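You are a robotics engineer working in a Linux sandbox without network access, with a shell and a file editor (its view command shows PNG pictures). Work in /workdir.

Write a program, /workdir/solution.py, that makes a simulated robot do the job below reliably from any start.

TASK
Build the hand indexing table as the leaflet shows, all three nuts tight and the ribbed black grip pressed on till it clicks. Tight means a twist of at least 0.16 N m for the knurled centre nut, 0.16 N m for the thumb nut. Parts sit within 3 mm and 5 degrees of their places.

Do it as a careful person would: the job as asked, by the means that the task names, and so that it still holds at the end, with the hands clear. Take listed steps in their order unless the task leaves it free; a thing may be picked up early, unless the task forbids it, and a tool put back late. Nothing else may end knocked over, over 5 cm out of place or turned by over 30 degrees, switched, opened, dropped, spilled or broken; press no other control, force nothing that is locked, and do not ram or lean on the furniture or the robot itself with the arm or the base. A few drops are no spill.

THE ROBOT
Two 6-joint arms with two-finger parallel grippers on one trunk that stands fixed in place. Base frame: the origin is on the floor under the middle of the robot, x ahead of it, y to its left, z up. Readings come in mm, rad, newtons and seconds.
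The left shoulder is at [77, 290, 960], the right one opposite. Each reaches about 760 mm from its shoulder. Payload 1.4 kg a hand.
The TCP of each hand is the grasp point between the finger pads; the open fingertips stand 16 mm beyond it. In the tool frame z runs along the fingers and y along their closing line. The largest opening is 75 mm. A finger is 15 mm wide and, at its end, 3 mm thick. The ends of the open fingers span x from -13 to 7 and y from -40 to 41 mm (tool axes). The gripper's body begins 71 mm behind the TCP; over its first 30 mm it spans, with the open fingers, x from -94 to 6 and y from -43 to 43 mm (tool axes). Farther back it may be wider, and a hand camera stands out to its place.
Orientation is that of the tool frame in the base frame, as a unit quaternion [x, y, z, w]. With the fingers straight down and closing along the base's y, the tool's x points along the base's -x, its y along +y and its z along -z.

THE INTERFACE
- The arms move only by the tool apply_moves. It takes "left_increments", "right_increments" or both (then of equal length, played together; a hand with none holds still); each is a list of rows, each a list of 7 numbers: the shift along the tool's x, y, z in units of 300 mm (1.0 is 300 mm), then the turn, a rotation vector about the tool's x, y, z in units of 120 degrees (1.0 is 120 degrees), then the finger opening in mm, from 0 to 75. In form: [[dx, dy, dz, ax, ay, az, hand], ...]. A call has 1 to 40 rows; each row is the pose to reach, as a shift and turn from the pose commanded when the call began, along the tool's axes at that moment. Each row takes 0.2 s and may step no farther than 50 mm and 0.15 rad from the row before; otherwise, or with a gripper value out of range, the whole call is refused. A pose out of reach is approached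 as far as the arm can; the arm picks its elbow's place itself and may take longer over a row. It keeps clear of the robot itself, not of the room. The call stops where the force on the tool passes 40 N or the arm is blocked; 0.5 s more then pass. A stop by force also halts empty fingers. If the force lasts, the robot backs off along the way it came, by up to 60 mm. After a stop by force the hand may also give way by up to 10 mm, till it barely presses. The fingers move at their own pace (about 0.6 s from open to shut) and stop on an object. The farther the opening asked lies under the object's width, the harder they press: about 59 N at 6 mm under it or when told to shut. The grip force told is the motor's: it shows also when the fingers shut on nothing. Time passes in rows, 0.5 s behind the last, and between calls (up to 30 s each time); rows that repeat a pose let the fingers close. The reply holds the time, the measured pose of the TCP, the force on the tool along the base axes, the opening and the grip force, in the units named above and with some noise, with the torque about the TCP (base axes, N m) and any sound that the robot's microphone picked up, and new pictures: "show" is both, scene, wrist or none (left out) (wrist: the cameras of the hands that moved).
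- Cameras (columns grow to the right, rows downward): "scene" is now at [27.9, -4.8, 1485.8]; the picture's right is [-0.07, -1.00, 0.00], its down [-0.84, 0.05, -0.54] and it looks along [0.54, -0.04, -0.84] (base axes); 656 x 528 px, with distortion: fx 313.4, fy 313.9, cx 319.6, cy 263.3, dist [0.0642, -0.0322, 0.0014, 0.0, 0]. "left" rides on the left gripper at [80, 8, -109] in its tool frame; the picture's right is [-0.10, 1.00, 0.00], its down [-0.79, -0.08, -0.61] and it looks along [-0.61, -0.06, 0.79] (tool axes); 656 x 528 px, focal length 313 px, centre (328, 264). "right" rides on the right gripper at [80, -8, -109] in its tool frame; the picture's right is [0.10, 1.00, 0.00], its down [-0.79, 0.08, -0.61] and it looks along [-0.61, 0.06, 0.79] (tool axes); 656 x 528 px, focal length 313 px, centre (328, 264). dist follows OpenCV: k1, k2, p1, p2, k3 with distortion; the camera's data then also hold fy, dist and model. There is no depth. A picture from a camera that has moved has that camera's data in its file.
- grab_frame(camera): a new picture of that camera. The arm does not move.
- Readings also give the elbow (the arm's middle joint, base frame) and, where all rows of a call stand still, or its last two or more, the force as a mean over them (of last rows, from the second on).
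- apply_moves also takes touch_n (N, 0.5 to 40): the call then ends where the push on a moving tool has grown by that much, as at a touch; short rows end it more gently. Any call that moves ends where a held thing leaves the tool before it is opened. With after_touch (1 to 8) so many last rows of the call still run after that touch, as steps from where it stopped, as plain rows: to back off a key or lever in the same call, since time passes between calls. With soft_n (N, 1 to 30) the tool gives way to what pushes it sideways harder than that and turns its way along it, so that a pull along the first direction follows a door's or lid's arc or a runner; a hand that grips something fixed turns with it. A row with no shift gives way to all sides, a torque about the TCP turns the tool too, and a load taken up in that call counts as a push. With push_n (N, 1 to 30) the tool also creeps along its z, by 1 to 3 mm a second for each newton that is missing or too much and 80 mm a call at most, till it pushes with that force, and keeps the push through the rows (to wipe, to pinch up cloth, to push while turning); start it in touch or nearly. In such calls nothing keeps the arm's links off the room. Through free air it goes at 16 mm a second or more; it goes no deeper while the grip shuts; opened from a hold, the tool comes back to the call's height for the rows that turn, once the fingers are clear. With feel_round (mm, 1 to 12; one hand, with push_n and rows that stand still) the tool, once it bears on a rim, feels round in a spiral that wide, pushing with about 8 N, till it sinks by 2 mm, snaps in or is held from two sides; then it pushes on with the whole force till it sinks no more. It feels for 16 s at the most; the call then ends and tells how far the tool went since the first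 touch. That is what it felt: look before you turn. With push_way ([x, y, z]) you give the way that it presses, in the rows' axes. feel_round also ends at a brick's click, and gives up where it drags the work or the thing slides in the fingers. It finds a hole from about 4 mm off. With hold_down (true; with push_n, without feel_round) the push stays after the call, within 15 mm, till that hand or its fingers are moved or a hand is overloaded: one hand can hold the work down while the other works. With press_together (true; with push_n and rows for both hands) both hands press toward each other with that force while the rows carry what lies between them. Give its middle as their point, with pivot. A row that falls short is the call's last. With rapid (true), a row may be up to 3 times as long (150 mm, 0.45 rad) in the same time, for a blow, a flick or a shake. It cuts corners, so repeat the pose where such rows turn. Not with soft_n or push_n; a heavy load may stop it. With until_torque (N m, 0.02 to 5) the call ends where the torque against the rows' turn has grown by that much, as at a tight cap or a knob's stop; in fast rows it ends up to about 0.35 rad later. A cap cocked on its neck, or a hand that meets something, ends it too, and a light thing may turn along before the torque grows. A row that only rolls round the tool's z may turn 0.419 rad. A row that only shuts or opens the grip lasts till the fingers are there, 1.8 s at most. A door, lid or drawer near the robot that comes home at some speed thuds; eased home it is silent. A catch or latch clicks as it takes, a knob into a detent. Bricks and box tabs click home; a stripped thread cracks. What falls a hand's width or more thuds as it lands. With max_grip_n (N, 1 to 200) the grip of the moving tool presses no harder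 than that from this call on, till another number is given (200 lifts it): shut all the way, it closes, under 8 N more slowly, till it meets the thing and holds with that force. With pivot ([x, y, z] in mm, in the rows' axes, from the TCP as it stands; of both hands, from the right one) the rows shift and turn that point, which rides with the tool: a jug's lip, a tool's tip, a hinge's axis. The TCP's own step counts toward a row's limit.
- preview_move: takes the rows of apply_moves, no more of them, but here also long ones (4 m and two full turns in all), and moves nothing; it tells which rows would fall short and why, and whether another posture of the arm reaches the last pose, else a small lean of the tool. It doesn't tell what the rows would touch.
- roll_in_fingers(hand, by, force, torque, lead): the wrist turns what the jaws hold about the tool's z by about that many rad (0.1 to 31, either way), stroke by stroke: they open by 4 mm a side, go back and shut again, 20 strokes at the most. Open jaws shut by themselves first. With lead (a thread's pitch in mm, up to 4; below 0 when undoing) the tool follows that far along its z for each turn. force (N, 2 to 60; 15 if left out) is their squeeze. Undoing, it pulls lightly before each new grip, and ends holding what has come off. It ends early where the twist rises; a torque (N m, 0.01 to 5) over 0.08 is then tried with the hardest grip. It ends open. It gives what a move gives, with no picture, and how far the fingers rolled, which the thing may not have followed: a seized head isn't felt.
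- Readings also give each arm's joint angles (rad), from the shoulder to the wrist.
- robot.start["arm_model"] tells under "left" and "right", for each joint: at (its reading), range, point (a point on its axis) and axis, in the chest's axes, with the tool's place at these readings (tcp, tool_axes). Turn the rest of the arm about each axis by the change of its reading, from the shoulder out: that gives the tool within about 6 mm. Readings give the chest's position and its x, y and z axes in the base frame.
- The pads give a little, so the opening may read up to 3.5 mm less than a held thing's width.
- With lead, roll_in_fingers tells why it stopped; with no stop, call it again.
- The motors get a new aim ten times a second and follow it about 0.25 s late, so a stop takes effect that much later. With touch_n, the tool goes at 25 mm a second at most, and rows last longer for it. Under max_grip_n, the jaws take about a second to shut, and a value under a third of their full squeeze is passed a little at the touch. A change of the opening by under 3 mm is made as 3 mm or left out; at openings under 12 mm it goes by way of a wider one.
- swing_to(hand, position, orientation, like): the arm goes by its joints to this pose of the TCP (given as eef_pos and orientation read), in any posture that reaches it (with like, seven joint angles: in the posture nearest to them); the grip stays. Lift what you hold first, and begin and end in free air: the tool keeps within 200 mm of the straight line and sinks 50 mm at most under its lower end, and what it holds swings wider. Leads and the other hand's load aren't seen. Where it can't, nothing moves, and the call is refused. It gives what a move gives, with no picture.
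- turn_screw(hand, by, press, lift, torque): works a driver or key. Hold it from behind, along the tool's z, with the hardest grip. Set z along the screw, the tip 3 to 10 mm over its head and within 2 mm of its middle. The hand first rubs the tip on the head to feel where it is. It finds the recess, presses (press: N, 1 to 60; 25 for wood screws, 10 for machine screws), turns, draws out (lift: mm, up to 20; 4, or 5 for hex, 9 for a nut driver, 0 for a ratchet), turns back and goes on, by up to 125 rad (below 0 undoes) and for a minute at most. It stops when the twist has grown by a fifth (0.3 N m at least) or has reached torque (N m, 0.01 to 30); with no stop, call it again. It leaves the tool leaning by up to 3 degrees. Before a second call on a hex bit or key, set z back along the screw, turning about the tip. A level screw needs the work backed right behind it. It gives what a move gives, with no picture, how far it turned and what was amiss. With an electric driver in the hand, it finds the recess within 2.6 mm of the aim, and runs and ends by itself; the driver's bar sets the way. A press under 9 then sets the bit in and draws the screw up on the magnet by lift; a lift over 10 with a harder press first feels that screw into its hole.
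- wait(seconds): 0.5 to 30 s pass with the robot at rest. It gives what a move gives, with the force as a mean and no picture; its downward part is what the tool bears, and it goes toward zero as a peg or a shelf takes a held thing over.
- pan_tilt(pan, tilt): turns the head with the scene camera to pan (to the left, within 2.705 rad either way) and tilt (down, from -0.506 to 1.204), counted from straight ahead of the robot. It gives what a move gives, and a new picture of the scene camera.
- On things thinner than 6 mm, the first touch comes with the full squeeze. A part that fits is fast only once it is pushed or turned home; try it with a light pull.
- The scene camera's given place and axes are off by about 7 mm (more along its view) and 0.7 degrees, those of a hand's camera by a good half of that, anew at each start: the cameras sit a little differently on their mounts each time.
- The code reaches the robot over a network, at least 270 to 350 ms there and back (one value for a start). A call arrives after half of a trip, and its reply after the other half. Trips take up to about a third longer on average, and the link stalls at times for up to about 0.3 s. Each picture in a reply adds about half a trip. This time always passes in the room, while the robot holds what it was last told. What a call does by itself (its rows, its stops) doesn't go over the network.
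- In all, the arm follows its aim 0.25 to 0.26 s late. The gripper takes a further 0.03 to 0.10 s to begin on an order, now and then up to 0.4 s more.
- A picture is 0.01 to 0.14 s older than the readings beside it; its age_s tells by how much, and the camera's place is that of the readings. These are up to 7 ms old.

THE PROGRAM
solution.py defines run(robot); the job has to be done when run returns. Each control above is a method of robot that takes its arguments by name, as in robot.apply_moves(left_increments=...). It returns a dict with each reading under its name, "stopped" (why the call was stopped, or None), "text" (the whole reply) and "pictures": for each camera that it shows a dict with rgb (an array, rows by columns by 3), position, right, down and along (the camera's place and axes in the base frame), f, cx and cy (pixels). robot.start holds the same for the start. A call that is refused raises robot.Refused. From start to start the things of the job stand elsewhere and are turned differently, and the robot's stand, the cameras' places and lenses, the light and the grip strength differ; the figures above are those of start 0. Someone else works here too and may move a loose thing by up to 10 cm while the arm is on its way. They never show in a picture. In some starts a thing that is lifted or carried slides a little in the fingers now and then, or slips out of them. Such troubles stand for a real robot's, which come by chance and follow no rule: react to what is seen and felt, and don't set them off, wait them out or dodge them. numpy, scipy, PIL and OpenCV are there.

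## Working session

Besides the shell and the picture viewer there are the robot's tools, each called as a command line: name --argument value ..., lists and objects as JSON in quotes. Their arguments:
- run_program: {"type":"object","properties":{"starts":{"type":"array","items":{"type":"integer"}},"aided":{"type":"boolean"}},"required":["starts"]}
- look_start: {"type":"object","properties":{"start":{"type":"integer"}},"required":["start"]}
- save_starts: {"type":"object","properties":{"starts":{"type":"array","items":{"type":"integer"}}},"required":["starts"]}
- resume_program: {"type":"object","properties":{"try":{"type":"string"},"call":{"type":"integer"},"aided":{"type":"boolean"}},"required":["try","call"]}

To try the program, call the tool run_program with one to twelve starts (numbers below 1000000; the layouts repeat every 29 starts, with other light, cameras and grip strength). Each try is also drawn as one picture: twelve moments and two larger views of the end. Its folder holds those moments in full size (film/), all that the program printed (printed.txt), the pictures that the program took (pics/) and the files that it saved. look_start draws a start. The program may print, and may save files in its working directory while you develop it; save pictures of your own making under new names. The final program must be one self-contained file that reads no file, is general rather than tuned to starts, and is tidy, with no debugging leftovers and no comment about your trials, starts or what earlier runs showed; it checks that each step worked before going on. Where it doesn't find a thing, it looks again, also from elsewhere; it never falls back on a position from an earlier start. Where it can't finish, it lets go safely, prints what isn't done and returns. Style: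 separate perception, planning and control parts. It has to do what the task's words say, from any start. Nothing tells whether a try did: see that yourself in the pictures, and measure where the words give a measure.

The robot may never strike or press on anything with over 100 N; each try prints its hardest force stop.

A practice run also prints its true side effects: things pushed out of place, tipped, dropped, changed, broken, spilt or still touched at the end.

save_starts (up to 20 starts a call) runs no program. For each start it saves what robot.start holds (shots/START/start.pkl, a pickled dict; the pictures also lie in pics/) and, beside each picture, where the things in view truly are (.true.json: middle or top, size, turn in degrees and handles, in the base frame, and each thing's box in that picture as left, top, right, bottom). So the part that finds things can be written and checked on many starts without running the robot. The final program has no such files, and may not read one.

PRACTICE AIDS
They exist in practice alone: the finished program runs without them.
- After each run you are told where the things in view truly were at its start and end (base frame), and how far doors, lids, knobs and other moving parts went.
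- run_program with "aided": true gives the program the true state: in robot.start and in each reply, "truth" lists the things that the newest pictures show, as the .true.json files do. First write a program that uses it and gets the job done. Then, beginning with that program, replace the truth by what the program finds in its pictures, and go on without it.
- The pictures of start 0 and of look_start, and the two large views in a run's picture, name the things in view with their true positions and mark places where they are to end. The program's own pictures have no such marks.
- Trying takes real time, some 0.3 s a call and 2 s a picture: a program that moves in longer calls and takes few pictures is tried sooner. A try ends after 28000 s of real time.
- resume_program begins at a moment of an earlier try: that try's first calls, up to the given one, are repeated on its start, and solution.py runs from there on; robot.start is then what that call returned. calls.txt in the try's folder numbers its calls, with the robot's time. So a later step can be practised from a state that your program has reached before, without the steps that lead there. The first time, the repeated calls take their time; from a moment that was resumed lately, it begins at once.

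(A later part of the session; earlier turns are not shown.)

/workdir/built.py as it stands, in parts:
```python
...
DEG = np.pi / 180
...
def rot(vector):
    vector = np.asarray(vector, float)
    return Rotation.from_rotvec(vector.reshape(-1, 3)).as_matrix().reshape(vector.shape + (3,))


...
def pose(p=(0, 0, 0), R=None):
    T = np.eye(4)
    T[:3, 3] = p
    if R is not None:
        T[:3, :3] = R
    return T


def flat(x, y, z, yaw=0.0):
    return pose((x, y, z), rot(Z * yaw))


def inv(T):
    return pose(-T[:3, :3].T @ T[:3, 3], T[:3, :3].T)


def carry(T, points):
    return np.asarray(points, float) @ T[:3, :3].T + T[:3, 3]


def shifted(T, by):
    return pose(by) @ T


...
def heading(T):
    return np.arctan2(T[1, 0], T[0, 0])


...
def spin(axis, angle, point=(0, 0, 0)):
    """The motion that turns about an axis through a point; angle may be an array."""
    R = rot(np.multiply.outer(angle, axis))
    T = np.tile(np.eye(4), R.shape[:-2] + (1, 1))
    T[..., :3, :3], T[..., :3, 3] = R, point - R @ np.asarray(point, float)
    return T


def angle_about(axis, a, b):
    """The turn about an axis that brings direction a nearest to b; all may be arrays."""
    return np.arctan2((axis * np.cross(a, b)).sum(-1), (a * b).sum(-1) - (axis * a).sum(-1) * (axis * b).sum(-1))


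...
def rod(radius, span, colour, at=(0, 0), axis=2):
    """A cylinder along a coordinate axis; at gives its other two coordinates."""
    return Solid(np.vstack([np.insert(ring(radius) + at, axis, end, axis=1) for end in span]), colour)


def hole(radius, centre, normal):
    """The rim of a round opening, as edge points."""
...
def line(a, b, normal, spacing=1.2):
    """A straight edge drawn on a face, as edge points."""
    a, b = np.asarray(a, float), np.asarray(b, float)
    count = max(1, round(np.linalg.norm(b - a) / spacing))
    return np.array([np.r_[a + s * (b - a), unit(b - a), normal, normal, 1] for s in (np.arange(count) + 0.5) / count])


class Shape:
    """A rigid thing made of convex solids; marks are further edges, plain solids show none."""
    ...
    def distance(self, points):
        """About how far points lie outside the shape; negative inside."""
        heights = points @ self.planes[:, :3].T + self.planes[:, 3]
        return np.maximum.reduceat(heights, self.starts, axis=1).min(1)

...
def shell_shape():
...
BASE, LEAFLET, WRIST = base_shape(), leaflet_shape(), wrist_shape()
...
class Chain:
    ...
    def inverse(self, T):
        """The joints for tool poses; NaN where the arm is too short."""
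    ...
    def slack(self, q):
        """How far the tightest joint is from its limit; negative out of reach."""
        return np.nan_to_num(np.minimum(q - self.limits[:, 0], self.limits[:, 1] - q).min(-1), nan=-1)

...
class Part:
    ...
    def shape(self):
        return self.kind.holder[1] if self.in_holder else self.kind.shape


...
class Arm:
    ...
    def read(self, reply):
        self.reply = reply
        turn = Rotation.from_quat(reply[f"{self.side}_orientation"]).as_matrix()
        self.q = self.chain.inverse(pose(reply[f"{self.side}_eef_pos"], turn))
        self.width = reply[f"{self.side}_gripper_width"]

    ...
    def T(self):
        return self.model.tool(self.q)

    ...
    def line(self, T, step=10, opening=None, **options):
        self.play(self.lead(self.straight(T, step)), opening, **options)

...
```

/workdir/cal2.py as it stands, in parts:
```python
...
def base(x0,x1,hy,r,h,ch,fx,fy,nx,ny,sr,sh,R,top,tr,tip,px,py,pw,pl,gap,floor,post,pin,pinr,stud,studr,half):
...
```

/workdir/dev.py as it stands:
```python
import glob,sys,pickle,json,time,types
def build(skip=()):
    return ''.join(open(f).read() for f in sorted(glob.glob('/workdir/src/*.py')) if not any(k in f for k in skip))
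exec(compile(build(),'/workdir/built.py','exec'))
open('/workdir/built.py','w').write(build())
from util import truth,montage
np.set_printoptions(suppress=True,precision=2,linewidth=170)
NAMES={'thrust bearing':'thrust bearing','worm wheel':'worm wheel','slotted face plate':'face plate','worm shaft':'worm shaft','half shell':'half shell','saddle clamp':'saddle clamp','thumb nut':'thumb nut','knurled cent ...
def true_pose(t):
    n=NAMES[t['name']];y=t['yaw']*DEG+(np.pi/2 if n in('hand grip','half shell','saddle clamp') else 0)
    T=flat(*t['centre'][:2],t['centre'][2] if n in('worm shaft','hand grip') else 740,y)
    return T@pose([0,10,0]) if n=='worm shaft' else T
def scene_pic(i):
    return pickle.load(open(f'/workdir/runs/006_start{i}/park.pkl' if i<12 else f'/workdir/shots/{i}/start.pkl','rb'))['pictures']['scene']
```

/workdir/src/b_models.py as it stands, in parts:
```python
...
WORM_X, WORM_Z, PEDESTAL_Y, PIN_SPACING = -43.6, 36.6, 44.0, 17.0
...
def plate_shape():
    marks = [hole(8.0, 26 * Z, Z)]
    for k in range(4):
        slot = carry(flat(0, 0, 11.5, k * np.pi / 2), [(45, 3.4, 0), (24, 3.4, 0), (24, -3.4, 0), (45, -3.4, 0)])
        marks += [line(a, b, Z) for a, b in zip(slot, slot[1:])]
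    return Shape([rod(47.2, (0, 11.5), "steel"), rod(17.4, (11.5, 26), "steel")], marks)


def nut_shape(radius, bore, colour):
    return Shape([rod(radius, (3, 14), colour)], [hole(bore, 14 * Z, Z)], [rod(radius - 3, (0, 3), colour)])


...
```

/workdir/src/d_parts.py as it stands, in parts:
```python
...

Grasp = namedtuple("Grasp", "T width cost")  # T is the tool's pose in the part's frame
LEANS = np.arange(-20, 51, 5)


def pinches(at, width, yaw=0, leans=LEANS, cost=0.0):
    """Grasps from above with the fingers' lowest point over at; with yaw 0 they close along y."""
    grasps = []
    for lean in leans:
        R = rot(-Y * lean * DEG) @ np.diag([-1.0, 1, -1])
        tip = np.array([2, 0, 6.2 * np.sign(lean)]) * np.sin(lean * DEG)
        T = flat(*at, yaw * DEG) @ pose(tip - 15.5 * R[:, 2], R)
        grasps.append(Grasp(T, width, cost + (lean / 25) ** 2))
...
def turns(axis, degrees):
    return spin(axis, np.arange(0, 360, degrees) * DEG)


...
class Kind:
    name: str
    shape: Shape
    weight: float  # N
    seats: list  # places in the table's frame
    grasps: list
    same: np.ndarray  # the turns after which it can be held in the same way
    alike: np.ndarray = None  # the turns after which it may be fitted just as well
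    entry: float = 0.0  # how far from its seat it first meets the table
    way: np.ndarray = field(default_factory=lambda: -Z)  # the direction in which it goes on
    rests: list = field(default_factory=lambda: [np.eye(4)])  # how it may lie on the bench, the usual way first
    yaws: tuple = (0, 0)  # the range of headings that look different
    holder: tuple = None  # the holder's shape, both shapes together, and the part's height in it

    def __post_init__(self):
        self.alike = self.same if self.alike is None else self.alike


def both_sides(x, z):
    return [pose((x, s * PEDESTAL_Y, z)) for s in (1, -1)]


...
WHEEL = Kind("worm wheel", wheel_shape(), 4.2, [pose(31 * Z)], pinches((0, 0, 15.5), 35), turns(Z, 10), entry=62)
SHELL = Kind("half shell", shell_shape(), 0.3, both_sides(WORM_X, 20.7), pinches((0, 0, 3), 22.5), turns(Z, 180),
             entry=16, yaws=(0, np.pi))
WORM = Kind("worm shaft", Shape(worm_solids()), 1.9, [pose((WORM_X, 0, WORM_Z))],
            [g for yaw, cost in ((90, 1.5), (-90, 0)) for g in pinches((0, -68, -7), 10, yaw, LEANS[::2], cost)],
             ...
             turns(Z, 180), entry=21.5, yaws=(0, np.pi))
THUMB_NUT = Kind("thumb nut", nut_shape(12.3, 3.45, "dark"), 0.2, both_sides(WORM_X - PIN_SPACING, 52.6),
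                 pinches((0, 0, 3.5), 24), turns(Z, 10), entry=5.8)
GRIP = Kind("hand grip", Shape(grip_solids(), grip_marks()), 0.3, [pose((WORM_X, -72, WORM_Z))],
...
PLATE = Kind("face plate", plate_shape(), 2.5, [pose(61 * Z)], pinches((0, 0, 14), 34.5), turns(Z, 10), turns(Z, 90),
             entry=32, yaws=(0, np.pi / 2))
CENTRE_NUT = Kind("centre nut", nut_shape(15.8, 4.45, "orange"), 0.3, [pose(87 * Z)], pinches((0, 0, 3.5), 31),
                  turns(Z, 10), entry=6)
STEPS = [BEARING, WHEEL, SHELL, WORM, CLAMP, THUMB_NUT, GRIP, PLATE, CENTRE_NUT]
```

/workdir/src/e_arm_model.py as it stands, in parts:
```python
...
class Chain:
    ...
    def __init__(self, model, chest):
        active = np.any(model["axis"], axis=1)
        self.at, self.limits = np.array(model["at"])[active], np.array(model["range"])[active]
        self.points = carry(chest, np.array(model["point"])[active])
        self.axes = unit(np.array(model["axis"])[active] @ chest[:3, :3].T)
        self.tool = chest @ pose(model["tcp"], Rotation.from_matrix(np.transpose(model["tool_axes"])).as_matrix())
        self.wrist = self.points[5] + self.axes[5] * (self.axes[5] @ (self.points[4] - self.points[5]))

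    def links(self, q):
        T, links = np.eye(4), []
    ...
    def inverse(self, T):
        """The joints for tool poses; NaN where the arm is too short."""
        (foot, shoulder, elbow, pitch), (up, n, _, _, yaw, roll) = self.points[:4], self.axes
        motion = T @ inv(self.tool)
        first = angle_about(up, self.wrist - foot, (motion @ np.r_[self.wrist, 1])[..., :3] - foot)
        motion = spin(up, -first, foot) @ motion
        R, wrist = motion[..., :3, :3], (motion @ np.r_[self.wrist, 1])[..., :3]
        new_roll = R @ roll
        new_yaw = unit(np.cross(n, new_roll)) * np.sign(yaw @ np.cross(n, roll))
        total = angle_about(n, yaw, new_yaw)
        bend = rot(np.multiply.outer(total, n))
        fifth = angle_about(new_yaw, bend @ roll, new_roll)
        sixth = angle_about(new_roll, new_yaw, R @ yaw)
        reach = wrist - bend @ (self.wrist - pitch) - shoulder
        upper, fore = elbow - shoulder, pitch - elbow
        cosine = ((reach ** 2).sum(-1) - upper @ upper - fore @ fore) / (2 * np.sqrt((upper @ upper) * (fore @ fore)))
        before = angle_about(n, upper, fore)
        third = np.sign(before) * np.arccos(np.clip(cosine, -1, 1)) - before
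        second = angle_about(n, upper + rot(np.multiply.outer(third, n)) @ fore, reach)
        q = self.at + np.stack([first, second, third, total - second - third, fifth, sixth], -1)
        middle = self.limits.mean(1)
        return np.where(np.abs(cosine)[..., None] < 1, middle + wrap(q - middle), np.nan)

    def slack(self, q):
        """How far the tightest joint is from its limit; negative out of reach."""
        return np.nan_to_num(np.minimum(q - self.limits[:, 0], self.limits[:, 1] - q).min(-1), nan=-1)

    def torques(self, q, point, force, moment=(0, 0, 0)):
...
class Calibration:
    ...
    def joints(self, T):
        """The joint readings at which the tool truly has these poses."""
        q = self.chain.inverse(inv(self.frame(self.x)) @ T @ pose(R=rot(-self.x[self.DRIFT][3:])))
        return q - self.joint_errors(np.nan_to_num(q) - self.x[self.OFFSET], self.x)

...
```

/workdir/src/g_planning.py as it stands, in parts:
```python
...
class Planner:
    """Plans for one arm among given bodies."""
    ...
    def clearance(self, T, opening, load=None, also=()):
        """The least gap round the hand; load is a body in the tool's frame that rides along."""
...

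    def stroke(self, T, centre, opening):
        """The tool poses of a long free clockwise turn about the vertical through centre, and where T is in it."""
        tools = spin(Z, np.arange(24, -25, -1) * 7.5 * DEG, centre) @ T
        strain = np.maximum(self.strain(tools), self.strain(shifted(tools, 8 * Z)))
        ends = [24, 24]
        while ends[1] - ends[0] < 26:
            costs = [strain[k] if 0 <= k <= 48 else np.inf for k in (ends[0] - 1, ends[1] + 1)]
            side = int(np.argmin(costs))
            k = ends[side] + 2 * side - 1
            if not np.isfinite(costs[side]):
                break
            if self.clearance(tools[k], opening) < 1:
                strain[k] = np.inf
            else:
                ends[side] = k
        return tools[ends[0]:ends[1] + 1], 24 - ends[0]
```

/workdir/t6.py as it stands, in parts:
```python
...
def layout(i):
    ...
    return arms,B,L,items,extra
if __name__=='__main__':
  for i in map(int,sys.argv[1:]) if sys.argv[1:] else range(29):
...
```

View /workdir/start0/pics/000_scene.png

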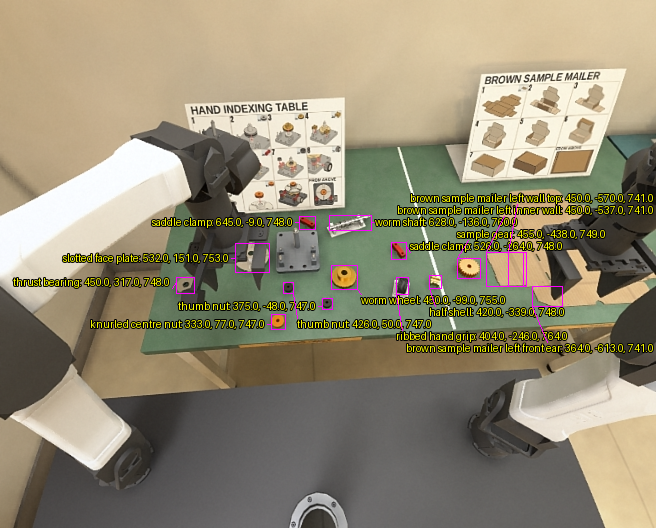

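```bash
cd /workdir && export OMP_NUM_THREADS=1 OPENBLAS_NUM_THREADS=1 && python3 - <<'E'
import re
p='src/b_models.py';s=open(p).read()
s=s.replace('''    marks = [hole(8.0, 26 * Z, Z)]
    for k in range(4):
        slot = carry(flat(0, 0, 11.5, k * np.pi / 2), [(45, 3.4, 0), (24, 3.4, 0), (24, -3.4, 0), (45, -3.4, 0)])
        marks += [line(a, b, Z) for a, b in zip(slot, slot[1:])]
    return Shape([rod(47.2, (0, 11.5), "steel"), rod(17.4, (11.5, 26), "steel")], marks)''','''    marks = [hole(8.3, 26 * Z, Z)]
    for k in range(4):
        slot = carry(flat(0, 0, 12, k * np.pi / 2), [(45, 3.75, 0), (24, 3.75, 0), (24, -3.75, 0), (45, -3.75, 0)])
        marks += [line(a, b, Z) for a, b in zip(slot, slot[1:])]
    return Shape([rod(47.55, (0, 12), "steel"), rod(17.8, (12, 26), "steel")], marks)''')
s=s.replace('''    return Shape([rod(radius, (3, 14), colour)], [hole(bore, 14 * Z, Z)], [rod(radius - 3, (0, 3), colour)])''','''    return Shape([rod(radius, (4, 14), colour)], [hole(bore, 14 * Z, Z)], [rod(radius - 3, (0, 4), colour)])''')
open(p,'w').write(s)
p='src/d_parts.py';s=open(p).read()
s=s.replace('nut_shape(12.3, 3.45, "dark"), 0.2, both_sides(WORM_X - PIN_SPACING, 52.6)','nut_shape(12.3, 3.15, "dark"), 0.2, both_sides(WORM_X - PIN_SPACING, 53)').replace('turns(Z, 10), entry=5.8)','turns(Z, 10), entry=5.2)').replace('nut_shape(15.8, 4.45, "orange")','nut_shape(15.85, 4.15, "orange")')
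open(p,'w').write(s)
E
python3 - <<'E'
import sys;sys.argv=['x']
exec(open('/workdir/t6.py').read().split("if __name__")[0])
for i in range(29):
    arms,B,L,items,extra=layout(i)
    print(i,'B',B[:2,3].round(),'%.0f'%(heading(B)/DEG),'L',L[:2,3].round(),'sh',arms['left'].model.chain.points[0].round(),' '.join(f'{k.name.split()[-1][:3] if "nut" not in k.name else k.name[:3]}({T[0,3]:.0f},{T[1,3]:.0f})' for k,T in sorted(items,key=lambda e:STEPS.index(e[0]))))
E
```

```text
0 B [551.  26.] 0 L [707.  82.] sh [ 60. 300. 919.] bea(450,317) whe(450,-99) she(614,158) she(420,-339) sha(625,-127) cla(526,-264) cla(645,-9) thu(375,-48) thu(426,50) gri(404,-246) pla(532,151) cen(333,77)
1 B [451. -24.] 0 L [631.  55.] sh [ 60. 300. 919.] bea(374,125) whe(278,-12) she(348,-231) she(532,135) sha(428,-195) cla(536,77) cla(631,-267) thu(312,-367) thu(525,-50) gri(416,-331) pla(362,237) cen(296,-191)
2 B [451. 126.] 0 L [657. 139.] sh [ 60. 300. 919.] bea(322,98) whe(466,272) she(593,33) she(332,-183) sha(448,4) cla(558,-90) cla(340,237) thu(323,-110) thu(538,173) gri(502,-192) pla(531,394) cen(365,387)
3 B [451. 126.] 0 L [621. 101.] sh [ 60. 300. 919.] bea(381,408) whe(290,348) she(251,-103) she(378,-204) sha(577,18) cla(351,245) cla(285,135) thu(546,-95) thu(256,56) gri(469,-88) pla(515,369) cen(439,40)
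4 B [551. 126.] 0 L [752.  63.] sh [ 60. 300. 919.] bea(640,121) whe(331,130) she(657,-269) she(472,-59) sha(629,-84) cla(455,15) cla(587,223) thu(546,-144) thu(545,-231) gri(442,-193) pla(478,300) cen(346,286)
5 B [451. 176.] 0 L [629.  39.] sh [ 60. 300. 919.] bea(329,490) whe(430,498) she(314,112) she(563,151) sha(544,23) cla(286,-19) cla(450,257) thu(277,-192) thu(364,25) gri(426,-52) pla(486,348) cen(277,273)
6 B [551.  76.] 0 L [735. 102.] sh [ 60. 300. 919.] bea(384,-12) whe(580,349) she(678,-38) she(632,84) sha(518,-96) cla(404,50) cla(347,141) thu(391,-293) thu(445,4) gri(440,-139) pla(531,186) cen(330,231)
7 B [451.  76.] 0 L [600.  71.] sh [ 60. 300. 919.] bea(261,295) whe(356,234) she(292,-230) she(669,-212) sha(431,-105) cla(283,84) cla(255,-168) thu(349,-142) thu(371,-15) gri(474,-267) pla(501,206) cen(275,-66)
8 B [501. -24.] 0 L [664. -94.] sh [ 60. 300. 919.] bea(394,73) whe(364,265) she(324,-23) she(577,31) sha(561,-182) cla(384,170) cla(345,-414) thu(365,-299) thu(307,-98) gri(407,-218) pla(558,153) cen(585,-60)
9 B [501.  76.] 0 L [666.  52.] sh [ 60. 300. 919.] bea(375,-157) whe(367,318) she(372,104) she(336,-246) sha(552,-127) cla(285,-87) cla(556,-339) thu(347,-365) thu(352,23) gri(451,-220) pla(512,232) cen(581,27)
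10 B [551.  26.] 0 L [699. -95.] sh [ 60. 300. 919.] bea(408,47) whe(649,157) she(532,-132) she(482,-279) sha(640,-198) cla(446,-81) cla(475,121) thu(393,-95) thu(493,-70) gri(563,-213) pla(519,304) cen(564,181)
11 B [551. 126.] 0 L [698. 233.] sh [ 60. 300. 919.] bea(358,63) whe(519,376) she(333,-67) she(527,-125) sha(575,-19) cla(640,122) cla(372,-191) thu(439,-268) thu(444,37) gri(417,-104) pla(514,252) cen(435,386)
12 B [539. 186.] 0 L [713. 111.] sh [ 60. 300. 919.] bea(372,303) whe(382,401) she(385,222) she(400,-177) sha(622,16) cla(761,-100) cla(535,2) thu(443,162) thu(528,63) gri(458,-10) pla(572,398) cen(579,286)
13 B [451. 126.] 0 L [621. 126.] sh [ 60. 300. 919.] bea(265,181) whe(331,325) she(243,-66) she(227,-171) sha(509,-103) cla(287,21) cla(404,-166) thu(315,105) thu(347,158) gri(332,-188) pla(476,326) cen(571,73)
14 B [501.  26.] 0 L [671.  26.] sh [ 60. 300. 919.] bea(283,230) whe(316,-5) she(410,-315) she(398,-246) sha(489,-100) cla(381,-164) cla(297,-186) thu(560,-86) thu(511,-290) gri(582,-301) pla(448,263) cen(451,130)
15 B [451.  76.] 0 L [621.  76.] sh [ 60. 300. 919.] bea(560,56) whe(359,160) she(234,171) she(463,162) sha(411,-87) cla(493,-51) cla(302,-72) thu(295,61) thu(622,-259) gri(308,-165) pla(541,359) cen(478,228)
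16 B [501.  76.] 0 L [671.  76.] sh [ 60. 300. 919.] bea(602,110) whe(547,349) she(345,134) she(268,-119) sha(568,-118) cla(539,-15) cla(455,-316) thu(393,53) thu(340,-40) gri(399,-214) pla(457,224) cen(336,41)
17 B [451.  26.] 0 L [571. 115.] sh [ 60. 300. 919.] bea(449,108) whe(307,206) she(428,-123) she(225,30) sha(508,-142) cla(306,-306) cla(439,-290) thu(299,23) thu(240,-60) gri(541,-263) pla(436,309) cen(365,98)
18 B [501.  26.] 0 L [671.  26.] sh [ 60. 300. 919.] bea(356,104) whe(338,238) she(601,-112) she(477,115) sha(453,-158) cla(395,-98) cla(466,-47) thu(291,-105) thu(530,-50) gri(455,-293) pla(578,327) cen(556,193)
19 B [451.  26.] 0 L [621.  26.] sh [ 60. 300. 919.] bea(422,201) whe(349,111) she(461,-355) she(357,-129) sha(579,-67) cla(354,-8) cla(594,-222) thu(476,-58) thu(283,-50) gri(436,-234) pla(339,324) cen(242,171)
20 B [501.  76.] 0 L [671.  76.] sh [ 60. 300. 919.] bea(365,280) whe(563,178) she(465,-235) she(388,-236) sha(494,-45) cla(485,196) cla(409,-81) thu(584,-149) thu(410,-167) gri(531,-231) pla(325,62) cen(382,163)
21 B [501. 126.] 0 L [671. 126.] sh [ 60. 300. 919.] bea(426,-3) whe(533,345) she(349,0) she(316,105) sha(493,-22) cla(324,-213) cla(620,-17) thu(342,-114) thu(532,-243) gri(592,-182) pla(304,206) cen(618,117)
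22 B [551. 126.] 0 L [721. 126.] sh [ 60. 300. 919.] bea(513,-78) whe(519,321) she(437,71) she(459,141) sha(716,-51) cla(388,147) cla(325,162) thu(358,-162) thu(430,-224) gri(594,-53) pla(374,320) cen(494,232)
23 B [551.  26.] 0 L [721.  26.] sh [ 60. 300. 919.] bea(345,180) whe(396,285) she(470,110) she(446,-162) sha(573,-105) cla(446,9) cla(448,-58) thu(476,-241) thu(488,156) gri(572,-291) pla(597,163) cen(382,-16)
24 B [501. 126.] 0 L [671. 126.] sh [ 60. 300. 919.] bea(480,239) whe(316,363) she(511,-191) she(607,149) sha(548,-49) cla(624,8) cla(487,-67) thu(288,-37) thu(312,-148) gri(383,-42) pla(362,96) cen(409,315)
25 B [551. 126.] 0 L [721. 126.] sh [ 60. 300. 919.] bea(600,248) whe(477,260) she(380,261) she(399,109) sha(652,21) cla(490,-35) cla(344,79) thu(463,-142) thu(348,173) gri(558,-151) pla(605,376) cen(456,132)
26 B [451. 176.] 0 L [621. 176.] sh [ 60. 300. 919.] bea(292,191) whe(267,297) she(304,-1) she(568,-233) sha(526,20) cla(233,-172) cla(535,178) thu(419,100) thu(314,-115) gri(382,-32) pla(449,282) cen(236,86)
27 B [501.  26.] 0 L [671.  26.] sh [ 60. 300. 919.] bea(573,116) whe(389,263) she(406,34) she(312,-306) sha(556,-169) cla(442,-127) cla(359,103) thu(400,-31) thu(600,-311) gri(424,-312) pla(569,210) cen(350,-76)
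28 B [451. -24.] 0 L [621. -24.] sh [ 60. 300. 919.] bea(280,88) whe(313,218) she(372,81) she(246,-177) sha(599,-218) cla(336,-350) cla(385,-130) thu(454,-209) thu(371,-217) gri(562,-349) pla(487,221) cen(244,-42)
```

```bash
cd /workdir && grep -v see_ runs/024_start1/log.txt | cut -c1-230 | head -120; python3 - <<'E'
import pickle
F,R=pickle.load(open('/workdir/runs/024_start1/dbg.pkl','rb'))
print(R[3][2]['text']); print(R[3][2].keys())
E
```

```text
[271]   settle r err [-0.3 -1.1 -0.1] extra weight -0.12 w 59.7
[277] == hand grip right lean 30.000000000000018 w 38.6 x [ 0.01 -1.   -0.  ]
[280]   settle r err [0.9 1.3 1.3] extra weight 0.07 w 38.6
[282]   settle r err [-0.3 -0.5 -0.5] extra weight -0.01 w 38.6
[282] presented pos [ -0.33 -18.46  -0.45] tilt [-0.11  0.05 -0.06] F [-1.1, -0.1, 0.5] w 38.6
[282] snapshot grip presented
[284]    feed 0 depth 3.4 aside [-0.6  0.   0.8] f 0.50 off 4.0
[286]    feed 1 depth -5.8 aside [-0.   0.  -0.7] f 0.50 off -6.3
[287] fed pos [ 0.08 -5.29  0.65] tilt [1.73 0.28 1.08] F [-0.1, 0.4, -2.4] w 38.6
[288] push 3 pos [-1.5  -0.57  0.28] tilt [0.98 0.46 0.77] F [-0.9, -2.3, -0.3] w 38.6
[288]    q err [ 0.23 -0.29  0.02 -0.12 -1.17 -0.07]
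[289]    held [ 0.48 -2.31  0.13  1.18  0.25  0.21]
[290] push 6 pos [-1.01  0.39  0.92] tilt [0.98 0.24 0.64] F [0.0, -5.8, 0.2] w 38.6
[290]    q err [ 0.02 -0.52  0.38 -0.45 -1.05 -0.21]
[291]    held [ 0.08 -2.23  0.18  0.95  0.16  0.14]
[292] push 10 pos [-0.24  0.1   0.87] tilt [0.68 0.36 0.42] F [-0.9, -9.8, -0.1] w 38.6
[292]    q err [-0.04 -0.29 -0.08  0.1  -0.87 -0.12]
[293]    held [-0.03 -2.23  0.02  0.61  0.3   0.  ]
[294] apply_moves {'stopped': 'stopped in row 6 (right hand): the arm was blocked; the commanded pose is now the measured one', 'stops so far': 1, 'stopped in row 6 (right hand)': 'the arm was blocked; the commanded pose is now th
[294] the right arm stopped: stopped in row 6 (right hand): the arm was blocked; the commanded pose is now the measured one
[294] push 14 pos [ -2.53 -10.52  -0.36] tilt [-1.78  0.48 -0.67] F [1.5, -1.2, -1.6] w 38.6
[294]    q err [-0.23 -0.07  0.17  1.52  1.04  0.02]
[295]    held [-0.41 -3.99  0.81 -0.55  0.47 -0.12]
[296] apply_moves {'stopped': 'stopped in row 8 (right hand): the arm was blocked (hand on something outside); the commanded pose is now the measured one', 'heard': 'snap', 'stops so far': 2, 'stopped in row 8 (right hand)': 'the 
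[296] the right arm stopped: stopped in row 8 (right hand): the arm was blocked (hand on something outside); the commanded pose is now the measured one
[296] push 18 pos [-1.86 -2.08  1.16] tilt [-0.38 -0.3  -0.02] F [1.0, -0.5, -2.8] w 38.6
[296]    q err [ 0.64 -0.06 -0.1   0.35  0.71  0.43]
[297]    held [-0.29 -2.44  1.54 -0.16 -0.42 -0.1 ]
[298] apply_moves {'stopped': 'stopped in row 9 (right hand): the arm was blocked (hand on something outside); the commanded pose is now the measured one', 'stops so far': 3, 'stopped in row 9 (right hand)': 'the arm was blocked (
[298] the right arm stopped: stopped in row 9 (right hand): the arm was blocked (hand on something outside); the commanded pose is now the measured one
[298] push 22 pos [-1.63 -0.16  1.48] tilt [-0.4  -0.42  0.34] F [2.3, 0.1, -5.2] w 38.6
[298]    q err [ 0.67 -0.14  0.03  0.1   0.67  0.07]
[299]    held [-0.11 -1.22  1.64 -0.1  -0.6   0.22]
[300] apply_moves {'stopped': 'stopped in row 10 (right hand): the arm was blocked; the commanded pose is now the measured one', 'stops so far': 4, 'stopped in row 10 (right hand)': 'the arm was blocked; the commanded pose is now 
[300] the right arm stopped: stopped in row 10 (right hand): the arm was blocked; the commanded pose is now the measured one
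[300] push 26 pos [-1.92 -0.01  1.6 ] tilt [-0.41 -0.45  0.32] F [2.2, -0.2, -5.1] w 38.6
[300]    q err [ 0.59 -0.29  0.29 -0.04  0.66  0.  ]
[301]    held [-0.19 -0.97  1.61 -0.17 -0.59  0.27]
[302] apply_moves {'stopped': 'stopped in row 10 (right hand): the arm was blocked; the commanded pose is now the measured one', 'stops so far': 5, 'stopped in row 10 (right hand)': 'the arm was blocked; the commanded pose is now 
[302] the right arm stopped: stopped in row 10 (right hand): the arm was blocked; the commanded pose is now the measured one
[302] push 30 pos [-1.88 -0.14  1.69] tilt [-0.51 -0.7   0.29] F [2.4, -0.1, -5.4] w 38.6
[302]    q err [ 0.65 -0.31  0.46 -0.31  0.93 -0.02]
[303]    held [-0.09 -0.97  1.64 -0.22 -0.78  0.15]
[304] apply_moves {'stops so far': 5}
[304] eased pos [-1.39 -0.32  0.87] tilt [-0.12 -0.64  0.45] F [-0.1, -0.6, -0.4] w 38.6
[305] apply_moves {'stops so far': 5}
[306] apply_moves {'stops so far': 5}
[307] apply_moves {'stops so far': 5}
[308] apply_moves {'stops so far': 5}
[309] seen [-0.27 -0.87  0.53 -0.22 -0.27  0.04]
[309] snapshot hand grip
[310] apply_moves {'stops so far': 5}
[311] apply_moves {'stops so far': 5}
[313] apply_moves {'stops so far': 5}
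[313]   settle l err [-1.3 -0.3 -0.7] extra weight 0.83 w 54.8
[315] apply_moves {'stops so far': 5}
[316] apply_moves {'stops so far': 5}
[317] apply_moves {'stops so far': 5}
[318] apply_moves {'stops so far': 5}
[318] == face plate left lean 10.000000000000012 w 34.5 t 781.8
[319] apply_moves {'stops so far': 5}
[321] apply_moves {'stops so far': 5}
[321]   settle l err [ 1.   1.1 -4.1] extra weight 0.84 w 34.5
[323] apply_moves {'stops so far': 5}
[323]   settle l err [1.5 0.4 2. ] extra weight -1.29 w 34.5
[323] presented pos [ 1.52  0.39 38.  ] tilt [-0.44 -0.29  0.19] F [1.3, -0.2, -2.5] w 34.5
[324] apply_moves {'stops so far': 5}
[325] apply_moves {'stops so far': 5}
[326]    feed 0 depth 1.4 aside [ 0.9 -0.6  0. ] f 0.50 off 0.2
[326] held at [-0.94  0.59 62.42]
[327] apply_moves {'stops so far': 5}
[328] apply_moves {'stops so far': 5}
[329] apply_moves {'stops so far': 5}
[330] apply_moves {'stops so far': 5}
[331] seen [-1.18  0.71  1.95 -0.15  0.18 -0.62]
[331] snapshot face plate
[332] apply_moves {'stops so far': 5}
[333] apply_moves {'stops so far': 5}
[335] apply_moves {'stops so far': 5}
[335]   settle r err [ 4.8  8.4 -2.3] extra weight 3.55 w 50.5
[337] apply_moves {'stops so far': 5}
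[338] apply_moves {'stops so far': 5}
[339] apply_moves {'stops so far': 5}
[340] apply_moves {'stops so far': 5}
[340] == centre nut right lean 4.999999999999992 w 30.7 t 833.0
[341] apply_moves {'stops so far': 5}
[343] apply_moves {'stops so far': 5}
[343]   settle r err [ 0.4 -0.4  0. ] extra weight -0.08 w 30.7
[344] presented pos [ 0.84 -0.58 10.3 ] tilt [ 0.5  -0.19 -0.16] F [-1.8, -0.9, -0.1] w 30.7
[344] snapshot nut presented
[345] apply_moves {'stops so far': 5}
[346]    feed 0 depth 1.0 aside [-0.2 -0.4  0. ] f 0.50 off 1.5
[346] held at [ 0.19  0.37 92.52]
[346] stroke 27 13
[347] apply_moves {'stops so far': 5}
[347] back z 4.5 xy [-1.1  0.6] lag [ 0.3  0.7  0.2  0.   0.8 -1.2] Tq [0.01, -0.07, -0.15] F [-2.8, -1.4, -1.4] w 30.7 g 28.0 t 848.7
[348] apply_moves {'stops so far': 5}
[348] stroke 0 z 4.5 xy [ 0.3 -0.6] lag [-0.   0.8 -0.6  0.5  0.1  0.8] Tq [-0.11, 0.05, 0.03] F [2.1, 0.8, 1.3] w 30.4 g 27.4 t 855.3
[349] held at [ 0.68 -0.7  91.61]
[350] apply_moves {'stops so far': 5}
[351] apply_moves {'stops so far': 5}
[351]    back z 2.3 xy [-0.1  0.1] lag [ 0.2  0.4 -0.3  0.   0.2 -0.2] Tq [-0.01, -0.02, -0.03] F [-3.1, -2.2, -0.1] w 41.5 g 0.1 t 864.3
[352] apply_moves {'stops so far': 5}
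[352] stroke 1 z -1.2 xy [-1.6  1.6] lag [-0.1  0.1 -0.7  0.9  0.5  0.7] Tq [-0.17, 0.14, 0.06] F [1.3, 1.7, -0.1] w 31.0 g 28.5 t 871.0
[353] apply_moves {'stops so far': 5}
[354] apply_moves {'stops so far': 5}
[354]    back z 2.5 xy [0.4 0.4] lag [ 0.2  0.5 -0.3  0.2  0.2 -0.3] Tq [-0.01, 0.03, 0.0] F [-2.8, -2.3, -0.6] w 40.9 g 0.1 t 878.6
[355] apply_moves {'stops so far': 5}
[355] stroke 2 z 0.3 xy [-1.6  1.8] lag [-0.1  0.1 -0.3  0.5  0.7  0.6] Tq [-0.01, -0.07, 0.04] F [-2.2, -0.8, -2.6] w 30.7 g 28.3 t 885.4
[356] apply_moves {'stops so far': 5}
[357] apply_moves {'stops so far': 5}
[357]    back z 2.5 xy [-0.3  0.1] lag [ 0.3  0.5 -0.3  0.1  0.3 -0.4] Tq [0.01, 0.02, -0.02] F [0.9, 1.3, 0.0] w 40.6 g 0.1 t 893.1
[358] apply_moves {'stops so far': 5}
[358] stroke 3 z 1.3 xy [-1.9  2. ] lag [-0.1 -0.2 -0.3  0.1  0.8  0.6] Tq [0.01, -0.08, 0.05] F [-1.5, 0.3, -0.4] w 30.7 g 28.4 t 899.8
[359] apply_moves {'stops so far': 5}
[360] apply_moves {'stops so far': 5}
[360]    back z 2.3 xy [1.3 0.2] lag [ 0.4  0.4 -0.3  0.3  0.4 -0.1] Tq [-0.03, -0.01, 0.03] F [1.8, 1.6, 0.1] w 40.9 g 0.0 t 907.4
[361] apply_moves {'stops so far': 5}
[361] stroke 4 z 0.5 xy [-2.   2.2] lag [-0.1 -0.1 -0.7  0.5  0.7  0.5] Tq [-0.03, 0.01, 0.05] F [-1.9, 0.1, -2.8] w 30.7 g 25.2 t 914.2
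[362] held at [ 0.05  0.1  89.8 ]
taken
dict_keys(['stopped', 'text', 'taken', 'pictures'])
```

```bash
cd /workdir && export OMP_NUM_THREADS=1 OPENBLAS_NUM_THREADS=1 && python3 - <<'E'
import pickle
F,R=pickle.load(open('/workdir/runs/024_start1/dbg.pkl','rb'))
for k in range(len(R)):
    n,a,r=R[k]
    if k+267 in (335,):
        print(n,r['text'][:900]); print(len(a['right_increments']))
E
grep -l "left the tool" runs/*/log.txt runs/*/printed.txt; grep -h "left the tool" runs/*/log.txt | cut -c1-400 | head; cat runs/024_start1/calls.txt | tail -5; cat runs/024_start1/printed.txt | head
```

```text
apply_moves time: 825.2
left_eef_pos: [279.0, 430.3, 1003.4]
left_orientation: [0.03, 0.999, 0.037, 0.02]
left_wrist_force: [0.5, -0.4, -0.4]
left_wrist_torque: [-0.03, -0.03, -0.01]
left_gripper_width: 42.6
left_grasp_force: 0.1
left_joint angles: [-0.424, 0.016, 0.0, 1.714, 1.344, 1.62, -0.485]
left_elbow: [82.1, 310.1, 1223.8]
right_eef_pos: [298.0, -176.3, 786.3]
right_orientation: [-0.402, 0.911, 0.025, 0.088]
right_wrist_force: [-1.4, -0.2, -0.3]
right_wrist_torque: [0.04, -0.02, -0.01]
right_gripper_width: 50.5
right_grasp_force: 0.0
right_joint angles: [0.51, 0.279, 0.0, 2.344, 0.337, 1.538, -0.319]
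right_elbow: [141.1, -255.0, 1214.1]
right joints allow a turn about the tool's z of: [2.443, -1.745]
chest position: [0.1, -0.1, 960.0]
chest axes: [[1.0, 0.0, 0.0], [0.0, 1.0, 0.0], [0.0, 0.0, 1.0]]
head pan, tilt: [0.049, 1.002]
stops so far: 5
17
runs/013_start17/log.txt
runs/013_start17/printed.txt
[35] apply_moves {'stopped': 'stopped in row 37 (left hand): the held thing left the tool; the commanded pose is now the measured one', 'stopped in row 37 (left hand)': 'the held thing left the tool; the commanded pose is now the measured one'}
379 989.6 s apply_moves
380 991.3 s apply_moves
381 993.2 s apply_moves
382 994.9 s apply_moves
383 995.4 s grab_frame
```

```bash
cd /workdir && export OMP_NUM_THREADS=1 OPENBLAS_NUM_THREADS=1 && python3 - <<'E'
import sys;sys.argv=['x']
exec(open('/workdir/t6.py').read().split("if __name__")[0])
arms,B,L,items,extra=layout(0)
c=arms['left'].model.chain
print(c.points, c.axes, c.at/DEG, c.tool)
# max radius by lean / roll at the bench
for roll in (0,45,90,110):
  row=[]
  for lean in (-20,0,10,20,30,40,46,55):
    best=0;near=None
    for r in range(100,800,4):
        R=rot(-Y*lean*DEG)@rot(Z*roll*DEG)@np.diag([-1.,1,-1])
        T=pose(np.array([60+r,300,745])-15.5*R[:,2],R)
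        if c.slack(c.inverse(T))>0.03: best=r;near=near or r
    row.append((lean,near,best))
  print(roll,row)
E
```

```text
[[  59.9  300.   919.2]
 [  77.1  289.7  960.1]
 [ 136.9  254.1 1214.7]
 [ 352.7  125.4 1237.3]
 [ 386.6  105.2 1163.3]
 [ 352.8  125.6 1128. ]] [[ 0.    0.   -1.  ]
 [ 0.51  0.86  0.  ]
 [ 0.51  0.86  0.  ]
 [ 0.51  0.86  0.  ]
 [ 0.86 -0.51 -0.  ]
 [-0.   -0.    1.  ]] [30.8  15.3  83.33 81.39 90.29 30.5 ] [[ -1.     0.01   0.   309.1 ]
 [  0.01   1.     0.   126.4 ]
 [ -0.     0.    -1.   996.9 ]
 [  0.     0.     0.     1.  ]]
0 [(-20, 100, 396), (0, 100, 488), (10, 104, 532), (20, 152, 580), (30, 200, 624), (40, 244, 664), (46, 268, 688), (55, 292, 716)]
45 [(-20, 100, 408), (0, 100, 500), (10, 112, 544), (20, 160, 592), (30, 208, 632), (40, 252, 672), (46, 272, 696), (55, 308, 724)]
90 [(-20, 100, 432), (0, 100, 532), (10, 140, 576), (20, 188, 620), (30, 236, 660), (40, 268, 696), (46, 284, 716), (55, 100, 736)]
110 [(-20, 100, 444), (0, 112, 548), (10, 160, 592), (20, 208, 632), (30, 248, 672), (40, 280, 708), (46, 288, 724), (55, 100, 744)]
```

```bash
cd /workdir && export OMP_NUM_THREADS=1 OPENBLAS_NUM_THREADS=1 && python3 - <<'E'
p='src/e_arm_model.py';s=open(p).read()
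s=s.replace('''        """How far the tightest joint is from its limit; negative out of reach."""
        return np.nan_to_num(np.minimum(q - self.limits[:, 0], self.limits[:, 1] - q).min(-1), nan=-1)
''','''        """How far the tightest joint is from its limit, or the elbow from straight; negative out of reach."""
        limit = np.minimum(q - self.limits[:, 0], self.limits[:, 1] - q).min(-1)
        stretch = 3.4 * (1 - np.cos((q[..., 2] - self.at[2] + self.crook) / 2))
        return np.nan_to_num(np.minimum(limit, stretch), nan=-1)
''')
s=s.replace('''        self.wrist = self.points[5] + self.axes[5] * (self.axes[5] @ (self.points[4] - self.points[5]))
''','''        self.wrist = self.points[5] + self.axes[5] * (self.axes[5] @ (self.points[4] - self.points[5]))
        self.crook = angle_about(self.axes[1], *np.diff(self.points[1:4], axis=0))
''')
s=s.replace('''        before = angle_about(n, upper, fore)
        third = np.sign(before) * np.arccos(np.clip(cosine, -1, 1)) - before
''','''        third = np.arccos(np.clip(cosine, -1, 1)) - self.crook
''')
open(p,'w').write(s)

p='src/d_parts.py';s=open(p).read()
s=s.replace('''Grasp = namedtuple("Grasp", "T width cost")  # T is the tool's pose in the part's frame
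LEANS = np.arange(-20, 51, 5)

''','''LEANS = np.arange(-20, 51, 5)


@dataclass(eq=False)
class Grasp:
    T: np.ndarray  # the tool's pose in the part's frame
    width: float
    cost: float

''')
s=s.replace('''    holder: tuple = None ''','''    twists: tuple = (0,)  # degrees by which a rough look may mistake its heading
    holder: tuple = None ''')
s=s.replace('''SHELL = Kind("half shell", shell_shape(), 0.3, both_sides(WORM_X, 20.7), pinches((0, 0, 3), 22.5), turns(Z, 180),
             entry=16, yaws=(0, np.pi))''','''SHELL = Kind("half shell", shell_shape(), 0.3, both_sides(WORM_X, 20.7),
             pinches((0, 0, 3), 22.5) + pinches((0, 0, 3), 26, 90, cost=1), turns(Z, 180),
             entry=16, yaws=(0, np.pi), twists=(0, 90))''')
s=s.replace('''entry=32, yaws=(0, np.pi / 2))''','''entry=32, twists=tuple(range(0, 90, 10)))''')
open(p,'w').write(s)

p='src/g_planning.py';s=open(p).read()
a=s.index('    def stroke(')
s=s[:a]+'''    def stroke(self, goal, grasp, through=None):
        """The tool poses of the longest free clockwise turn of a nut at goal; if given, it starts at a tool pose."""
        first = heading(through @ inv(grasp.T) @ inv(goal)) if through is not None else np.pi
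        tools = goal @ spin(Z, first - np.arange(27 if through is not None else 96) * 7.5 * DEG) @ grasp.T
        strain = np.maximum(self.strain(tools), self.strain(shifted(tools, 10 * Z)))
        rolls = self.model.joints(tools)[:, 5]
        for k in np.flatnonzero(np.isfinite(strain)):
            if (k and abs(rolls[k] - rolls[k - 1]) > 1) or (
                    strain[k - 48] == np.inf if k >= 48 else self.clearance(tools[k], grasp.width + 10) < 1):
                strain[k] = np.inf
        gaps = np.flatnonzero(np.r_[True, ~np.isfinite(strain), True])
        longest = 0 if through is not None else np.diff(gaps).argmax()
        start, end = gaps[longest], gaps[longest + 1] - 1
        while end - start > 27:
            start, end = (start + 1, end) if strain[start] > strain[end - 1] else (start, end - 1)
        return tools[start:end]
'''
open(p,'w').write(s)
E
cat > t9.py <<'E'
import sys;args=sys.argv[1:];sys.argv=['x']
exec(open('/workdir/t6.py').read().split("if __name__")[0])
for i in map(int,args):
    arms,B,L,items,extra=layout(i);out=f'{i} {B[:2,3].round()}';t0=time.time()
    bodies=[(BASE,B),(LEAFLET,L)]+extra
    for kind in STEPS:
        for seat in kind.seats:
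            if kind in (THUMB_NUT,CENTRE_NUT):
                out+='\n  '+kind.name
                for a in arms.values():
                    P=Planner(a,bodies);out+=' '+a.side+' '+str([len(P.stroke(B@shifted(seat,Z),g)) for g in kind.grasps[4:]])
            bodies.append((kind.shape,B@seat))
    print(out,'%.0fs'%(time.time()-t0),flush=True)
E
python3 t9.py 0 1 5 8 11 12
```

```text
0 [551.  26.]
  thumb nut left [10, 27, 27, 27, 27, 27, 27, 26, 25, 25, 24] right [0, 0, 0, 0, 0, 12, 15, 16, 18, 18, 18]
  thumb nut left [1, 0, 0, 13, 18, 20, 21, 21, 21, 21, 21] right [5, 6, 27, 26, 25, 24, 24, 24, 23, 22, 22]
  centre nut left [0, 0, 0, 0, 0, 11, 15, 17, 17, 18, 19] right [0, 0, 0, 0, 0, 0, 8, 12, 14, 16, 16] 2s
1 [451. -24.]
  thumb nut left [27, 27, 27, 27, 27, 27, 27, 27, 27, 26, 25] right [27, 27, 27, 27, 27, 27, 27, 27, 27, 26, 25]
  thumb nut left [9, 27, 27, 27, 27, 27, 26, 26, 25, 24, 24] right [27, 27, 27, 27, 27, 27, 27, 27, 26, 26, 25]
  centre nut left [5, 5, 27, 26, 24, 24, 24, 23, 23, 23, 22] right [11, 27, 27, 27, 27, 27, 26, 26, 25, 24, 24] 3s
5 [451. 176.]
  thumb nut left [27, 27, 27, 27, 27, 27, 27, 27, 26, 25, 24] right [0, 0, 0, 0, 0, 0, 0, 8, 12, 14, 14]
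  thumb nut left [27, 27, 27, 27, 27, 27, 27, 27, 26, 26, 24] right [0, 0, 0, 0, 15, 17, 19, 19, 21, 21, 21]
  centre nut left [27, 27, 27, 27, 27, 27, 27, 27, 26, 26, 25] right [0, 0, 0, 0, 0, 0, 0, 6, 11, 13, 14] 2s
8 [501. -24.]
  thumb nut left [27, 27, 27, 27, 27, 27, 27, 27, 26, 25, 25] right [8, 27, 27, 27, 27, 27, 26, 26, 24, 24, 24]
  thumb nut left [3, 0, 0, 17, 20, 21, 21, 21, 21, 21, 21] right [27, 27, 27, 27, 27, 27, 27, 27, 27, 26, 25]
  centre nut left [0, 0, 0, 0, 10, 15, 17, 18, 19, 19, 19] right [2, 1, 0, 17, 20, 21, 22, 22, 22, 22, 22] 2s
11 [551. 126.]
  thumb nut left [27, 27, 27, 27, 27, 27, 27, 27, 27, 26, 25] right [0, 0, 0, 0, 0, 0, 0, 0, 8, 11, 12]
  thumb nut left [12, 27, 27, 27, 27, 27, 27, 26, 26, 25, 24] right [0, 0, 0, 0, 0, 10, 14, 16, 16, 18, 18]
  centre nut left [2, 0, 0, 16, 20, 21, 22, 22, 22, 22, 22] right [0, 0, 0, 0, 0, 0, 0, 0, 0, 8, 10] 1s
12 [539. 186.]
  thumb nut left [27, 27, 27, 27, 27, 27, 27, 27, 27, 26, 25] right [0, 0, 0, 0, 0, 0, 0, 0, 0, 1, 7]
  thumb nut left [27, 27, 27, 27, 27, 27, 27, 27, 27, 26, 25] right [0, 0, 0, 0, 0, 0, 3, 10, 13, 14, 15]
  centre nut left [7, 12, 27, 27, 27, 26, 25, 25, 24, 23, 23] right [0, 0, 0, 0, 0, 0, 0, 0, 0, 0, 5] 1s
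```

```bash
cd /workdir && export OMP_NUM_THREADS=1 OPENBLAS_NUM_THREADS=1 && cp -r src src_old && python3 - <<'E'
p='src/g_planning.py';s=open(p).read()
a=s.index('    def stroke(')
s=s[:a]+'''    def stroke(self, T, centre, opening):
        """The tool poses of a long free clockwise turn about the vertical through centre, and where T is in it."""
        tools = spin(Z, np.arange(24, -25, -1) * 7.5 * DEG, centre) @ T
        strain = np.r_[np.maximum(self.strain(tools), self.strain(shifted(tools, 10 * Z))), np.inf]
        ends = [24, 24]
        while ends[1] - ends[0] < 26 and np.isfinite(strain[24]):
            side = int(strain[ends[1] + 1] < strain[ends[0] - 1])
            k = ends[side] + 2 * side - 1
            if not np.isfinite(strain[k]):
                break
            if self.clearance(tools[k], opening) < 1:
                strain[k] = np.inf
            else:
                ends[side] = k
        return tools[ends[0]:ends[1] + 1], 24 - ends[0]


class Strategist:
    """Chooses which arm does what, and by which detour where there is no direct way."""

    def __init__(self, world, arms):
        self.world, self.arms = world, arms

    def transfer(self, part, place, goals, travel, best=None):
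        for arm in self.arms:
            planner = Planner(arm, self.world.bodies(part))
            best = planner.transfer(part, place, goals, travel, best.cost if best else np.inf) or best
        return best

    def to_seat(self, part, place, best=None):
        kind = part.kind
        goals = np.vstack([self.world.base @ seat @ kind.alike for seat in self.world.open_seats(part)])
        return self.transfer(part, place, goals, -kind.way * (kind.entry + 5), best)

    def spots(self, part):
        """Poses in which a part may be laid on free places of the bench, place by place, the handiest first."""
        places = self.world.base[:3, 3] + np.mgrid[-190:61:20, -260:261:20, 0:1].reshape(3, -1).T
        room = np.min([shape.distance(carry(inv(T), places + 8 * Z)) for shape, T in self.world.bodies(part)], axis=0)
        room -= np.linalg.norm(part.kind.shape.corners[:, :2], axis=1).max()
        cost = np.linalg.norm(places[:, :2] - [380, 0], axis=1) / 120 - np.minimum(room, 50) / 15
        cost[room < 15] = np.inf
        while np.isfinite(cost.min()):
            place = places[cost.argmin()]
            yield pose(place) @ turns(Z, 30) @ part.kind.rests[0]
            cost[np.linalg.norm(places - place, axis=1) < 70] = np.inf

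    def fetch(self, parts, takers=None):
        """The best way to take one of the parts to a seat, or else to a place from which that can be done."""
        first, best = Strategist(self.world, takers or self.arms), None
        for part in parts:
            best = first.to_seat(part, part.T, best)
        if best:
            return best._replace(final=True)
        for part in parts:
            for spot in islice(self.spots(part), 5):
                goals = spot[[self.to_seat(part, goal) is not None for goal in spot[:len(spot) // min(
                    len(part.kind.same), len(spot)) if part.kind.way[2] else None]] and slice(None)]
        return None
'''
open(p,'w').write(s)
E
echo
```

```text
(no output)
```

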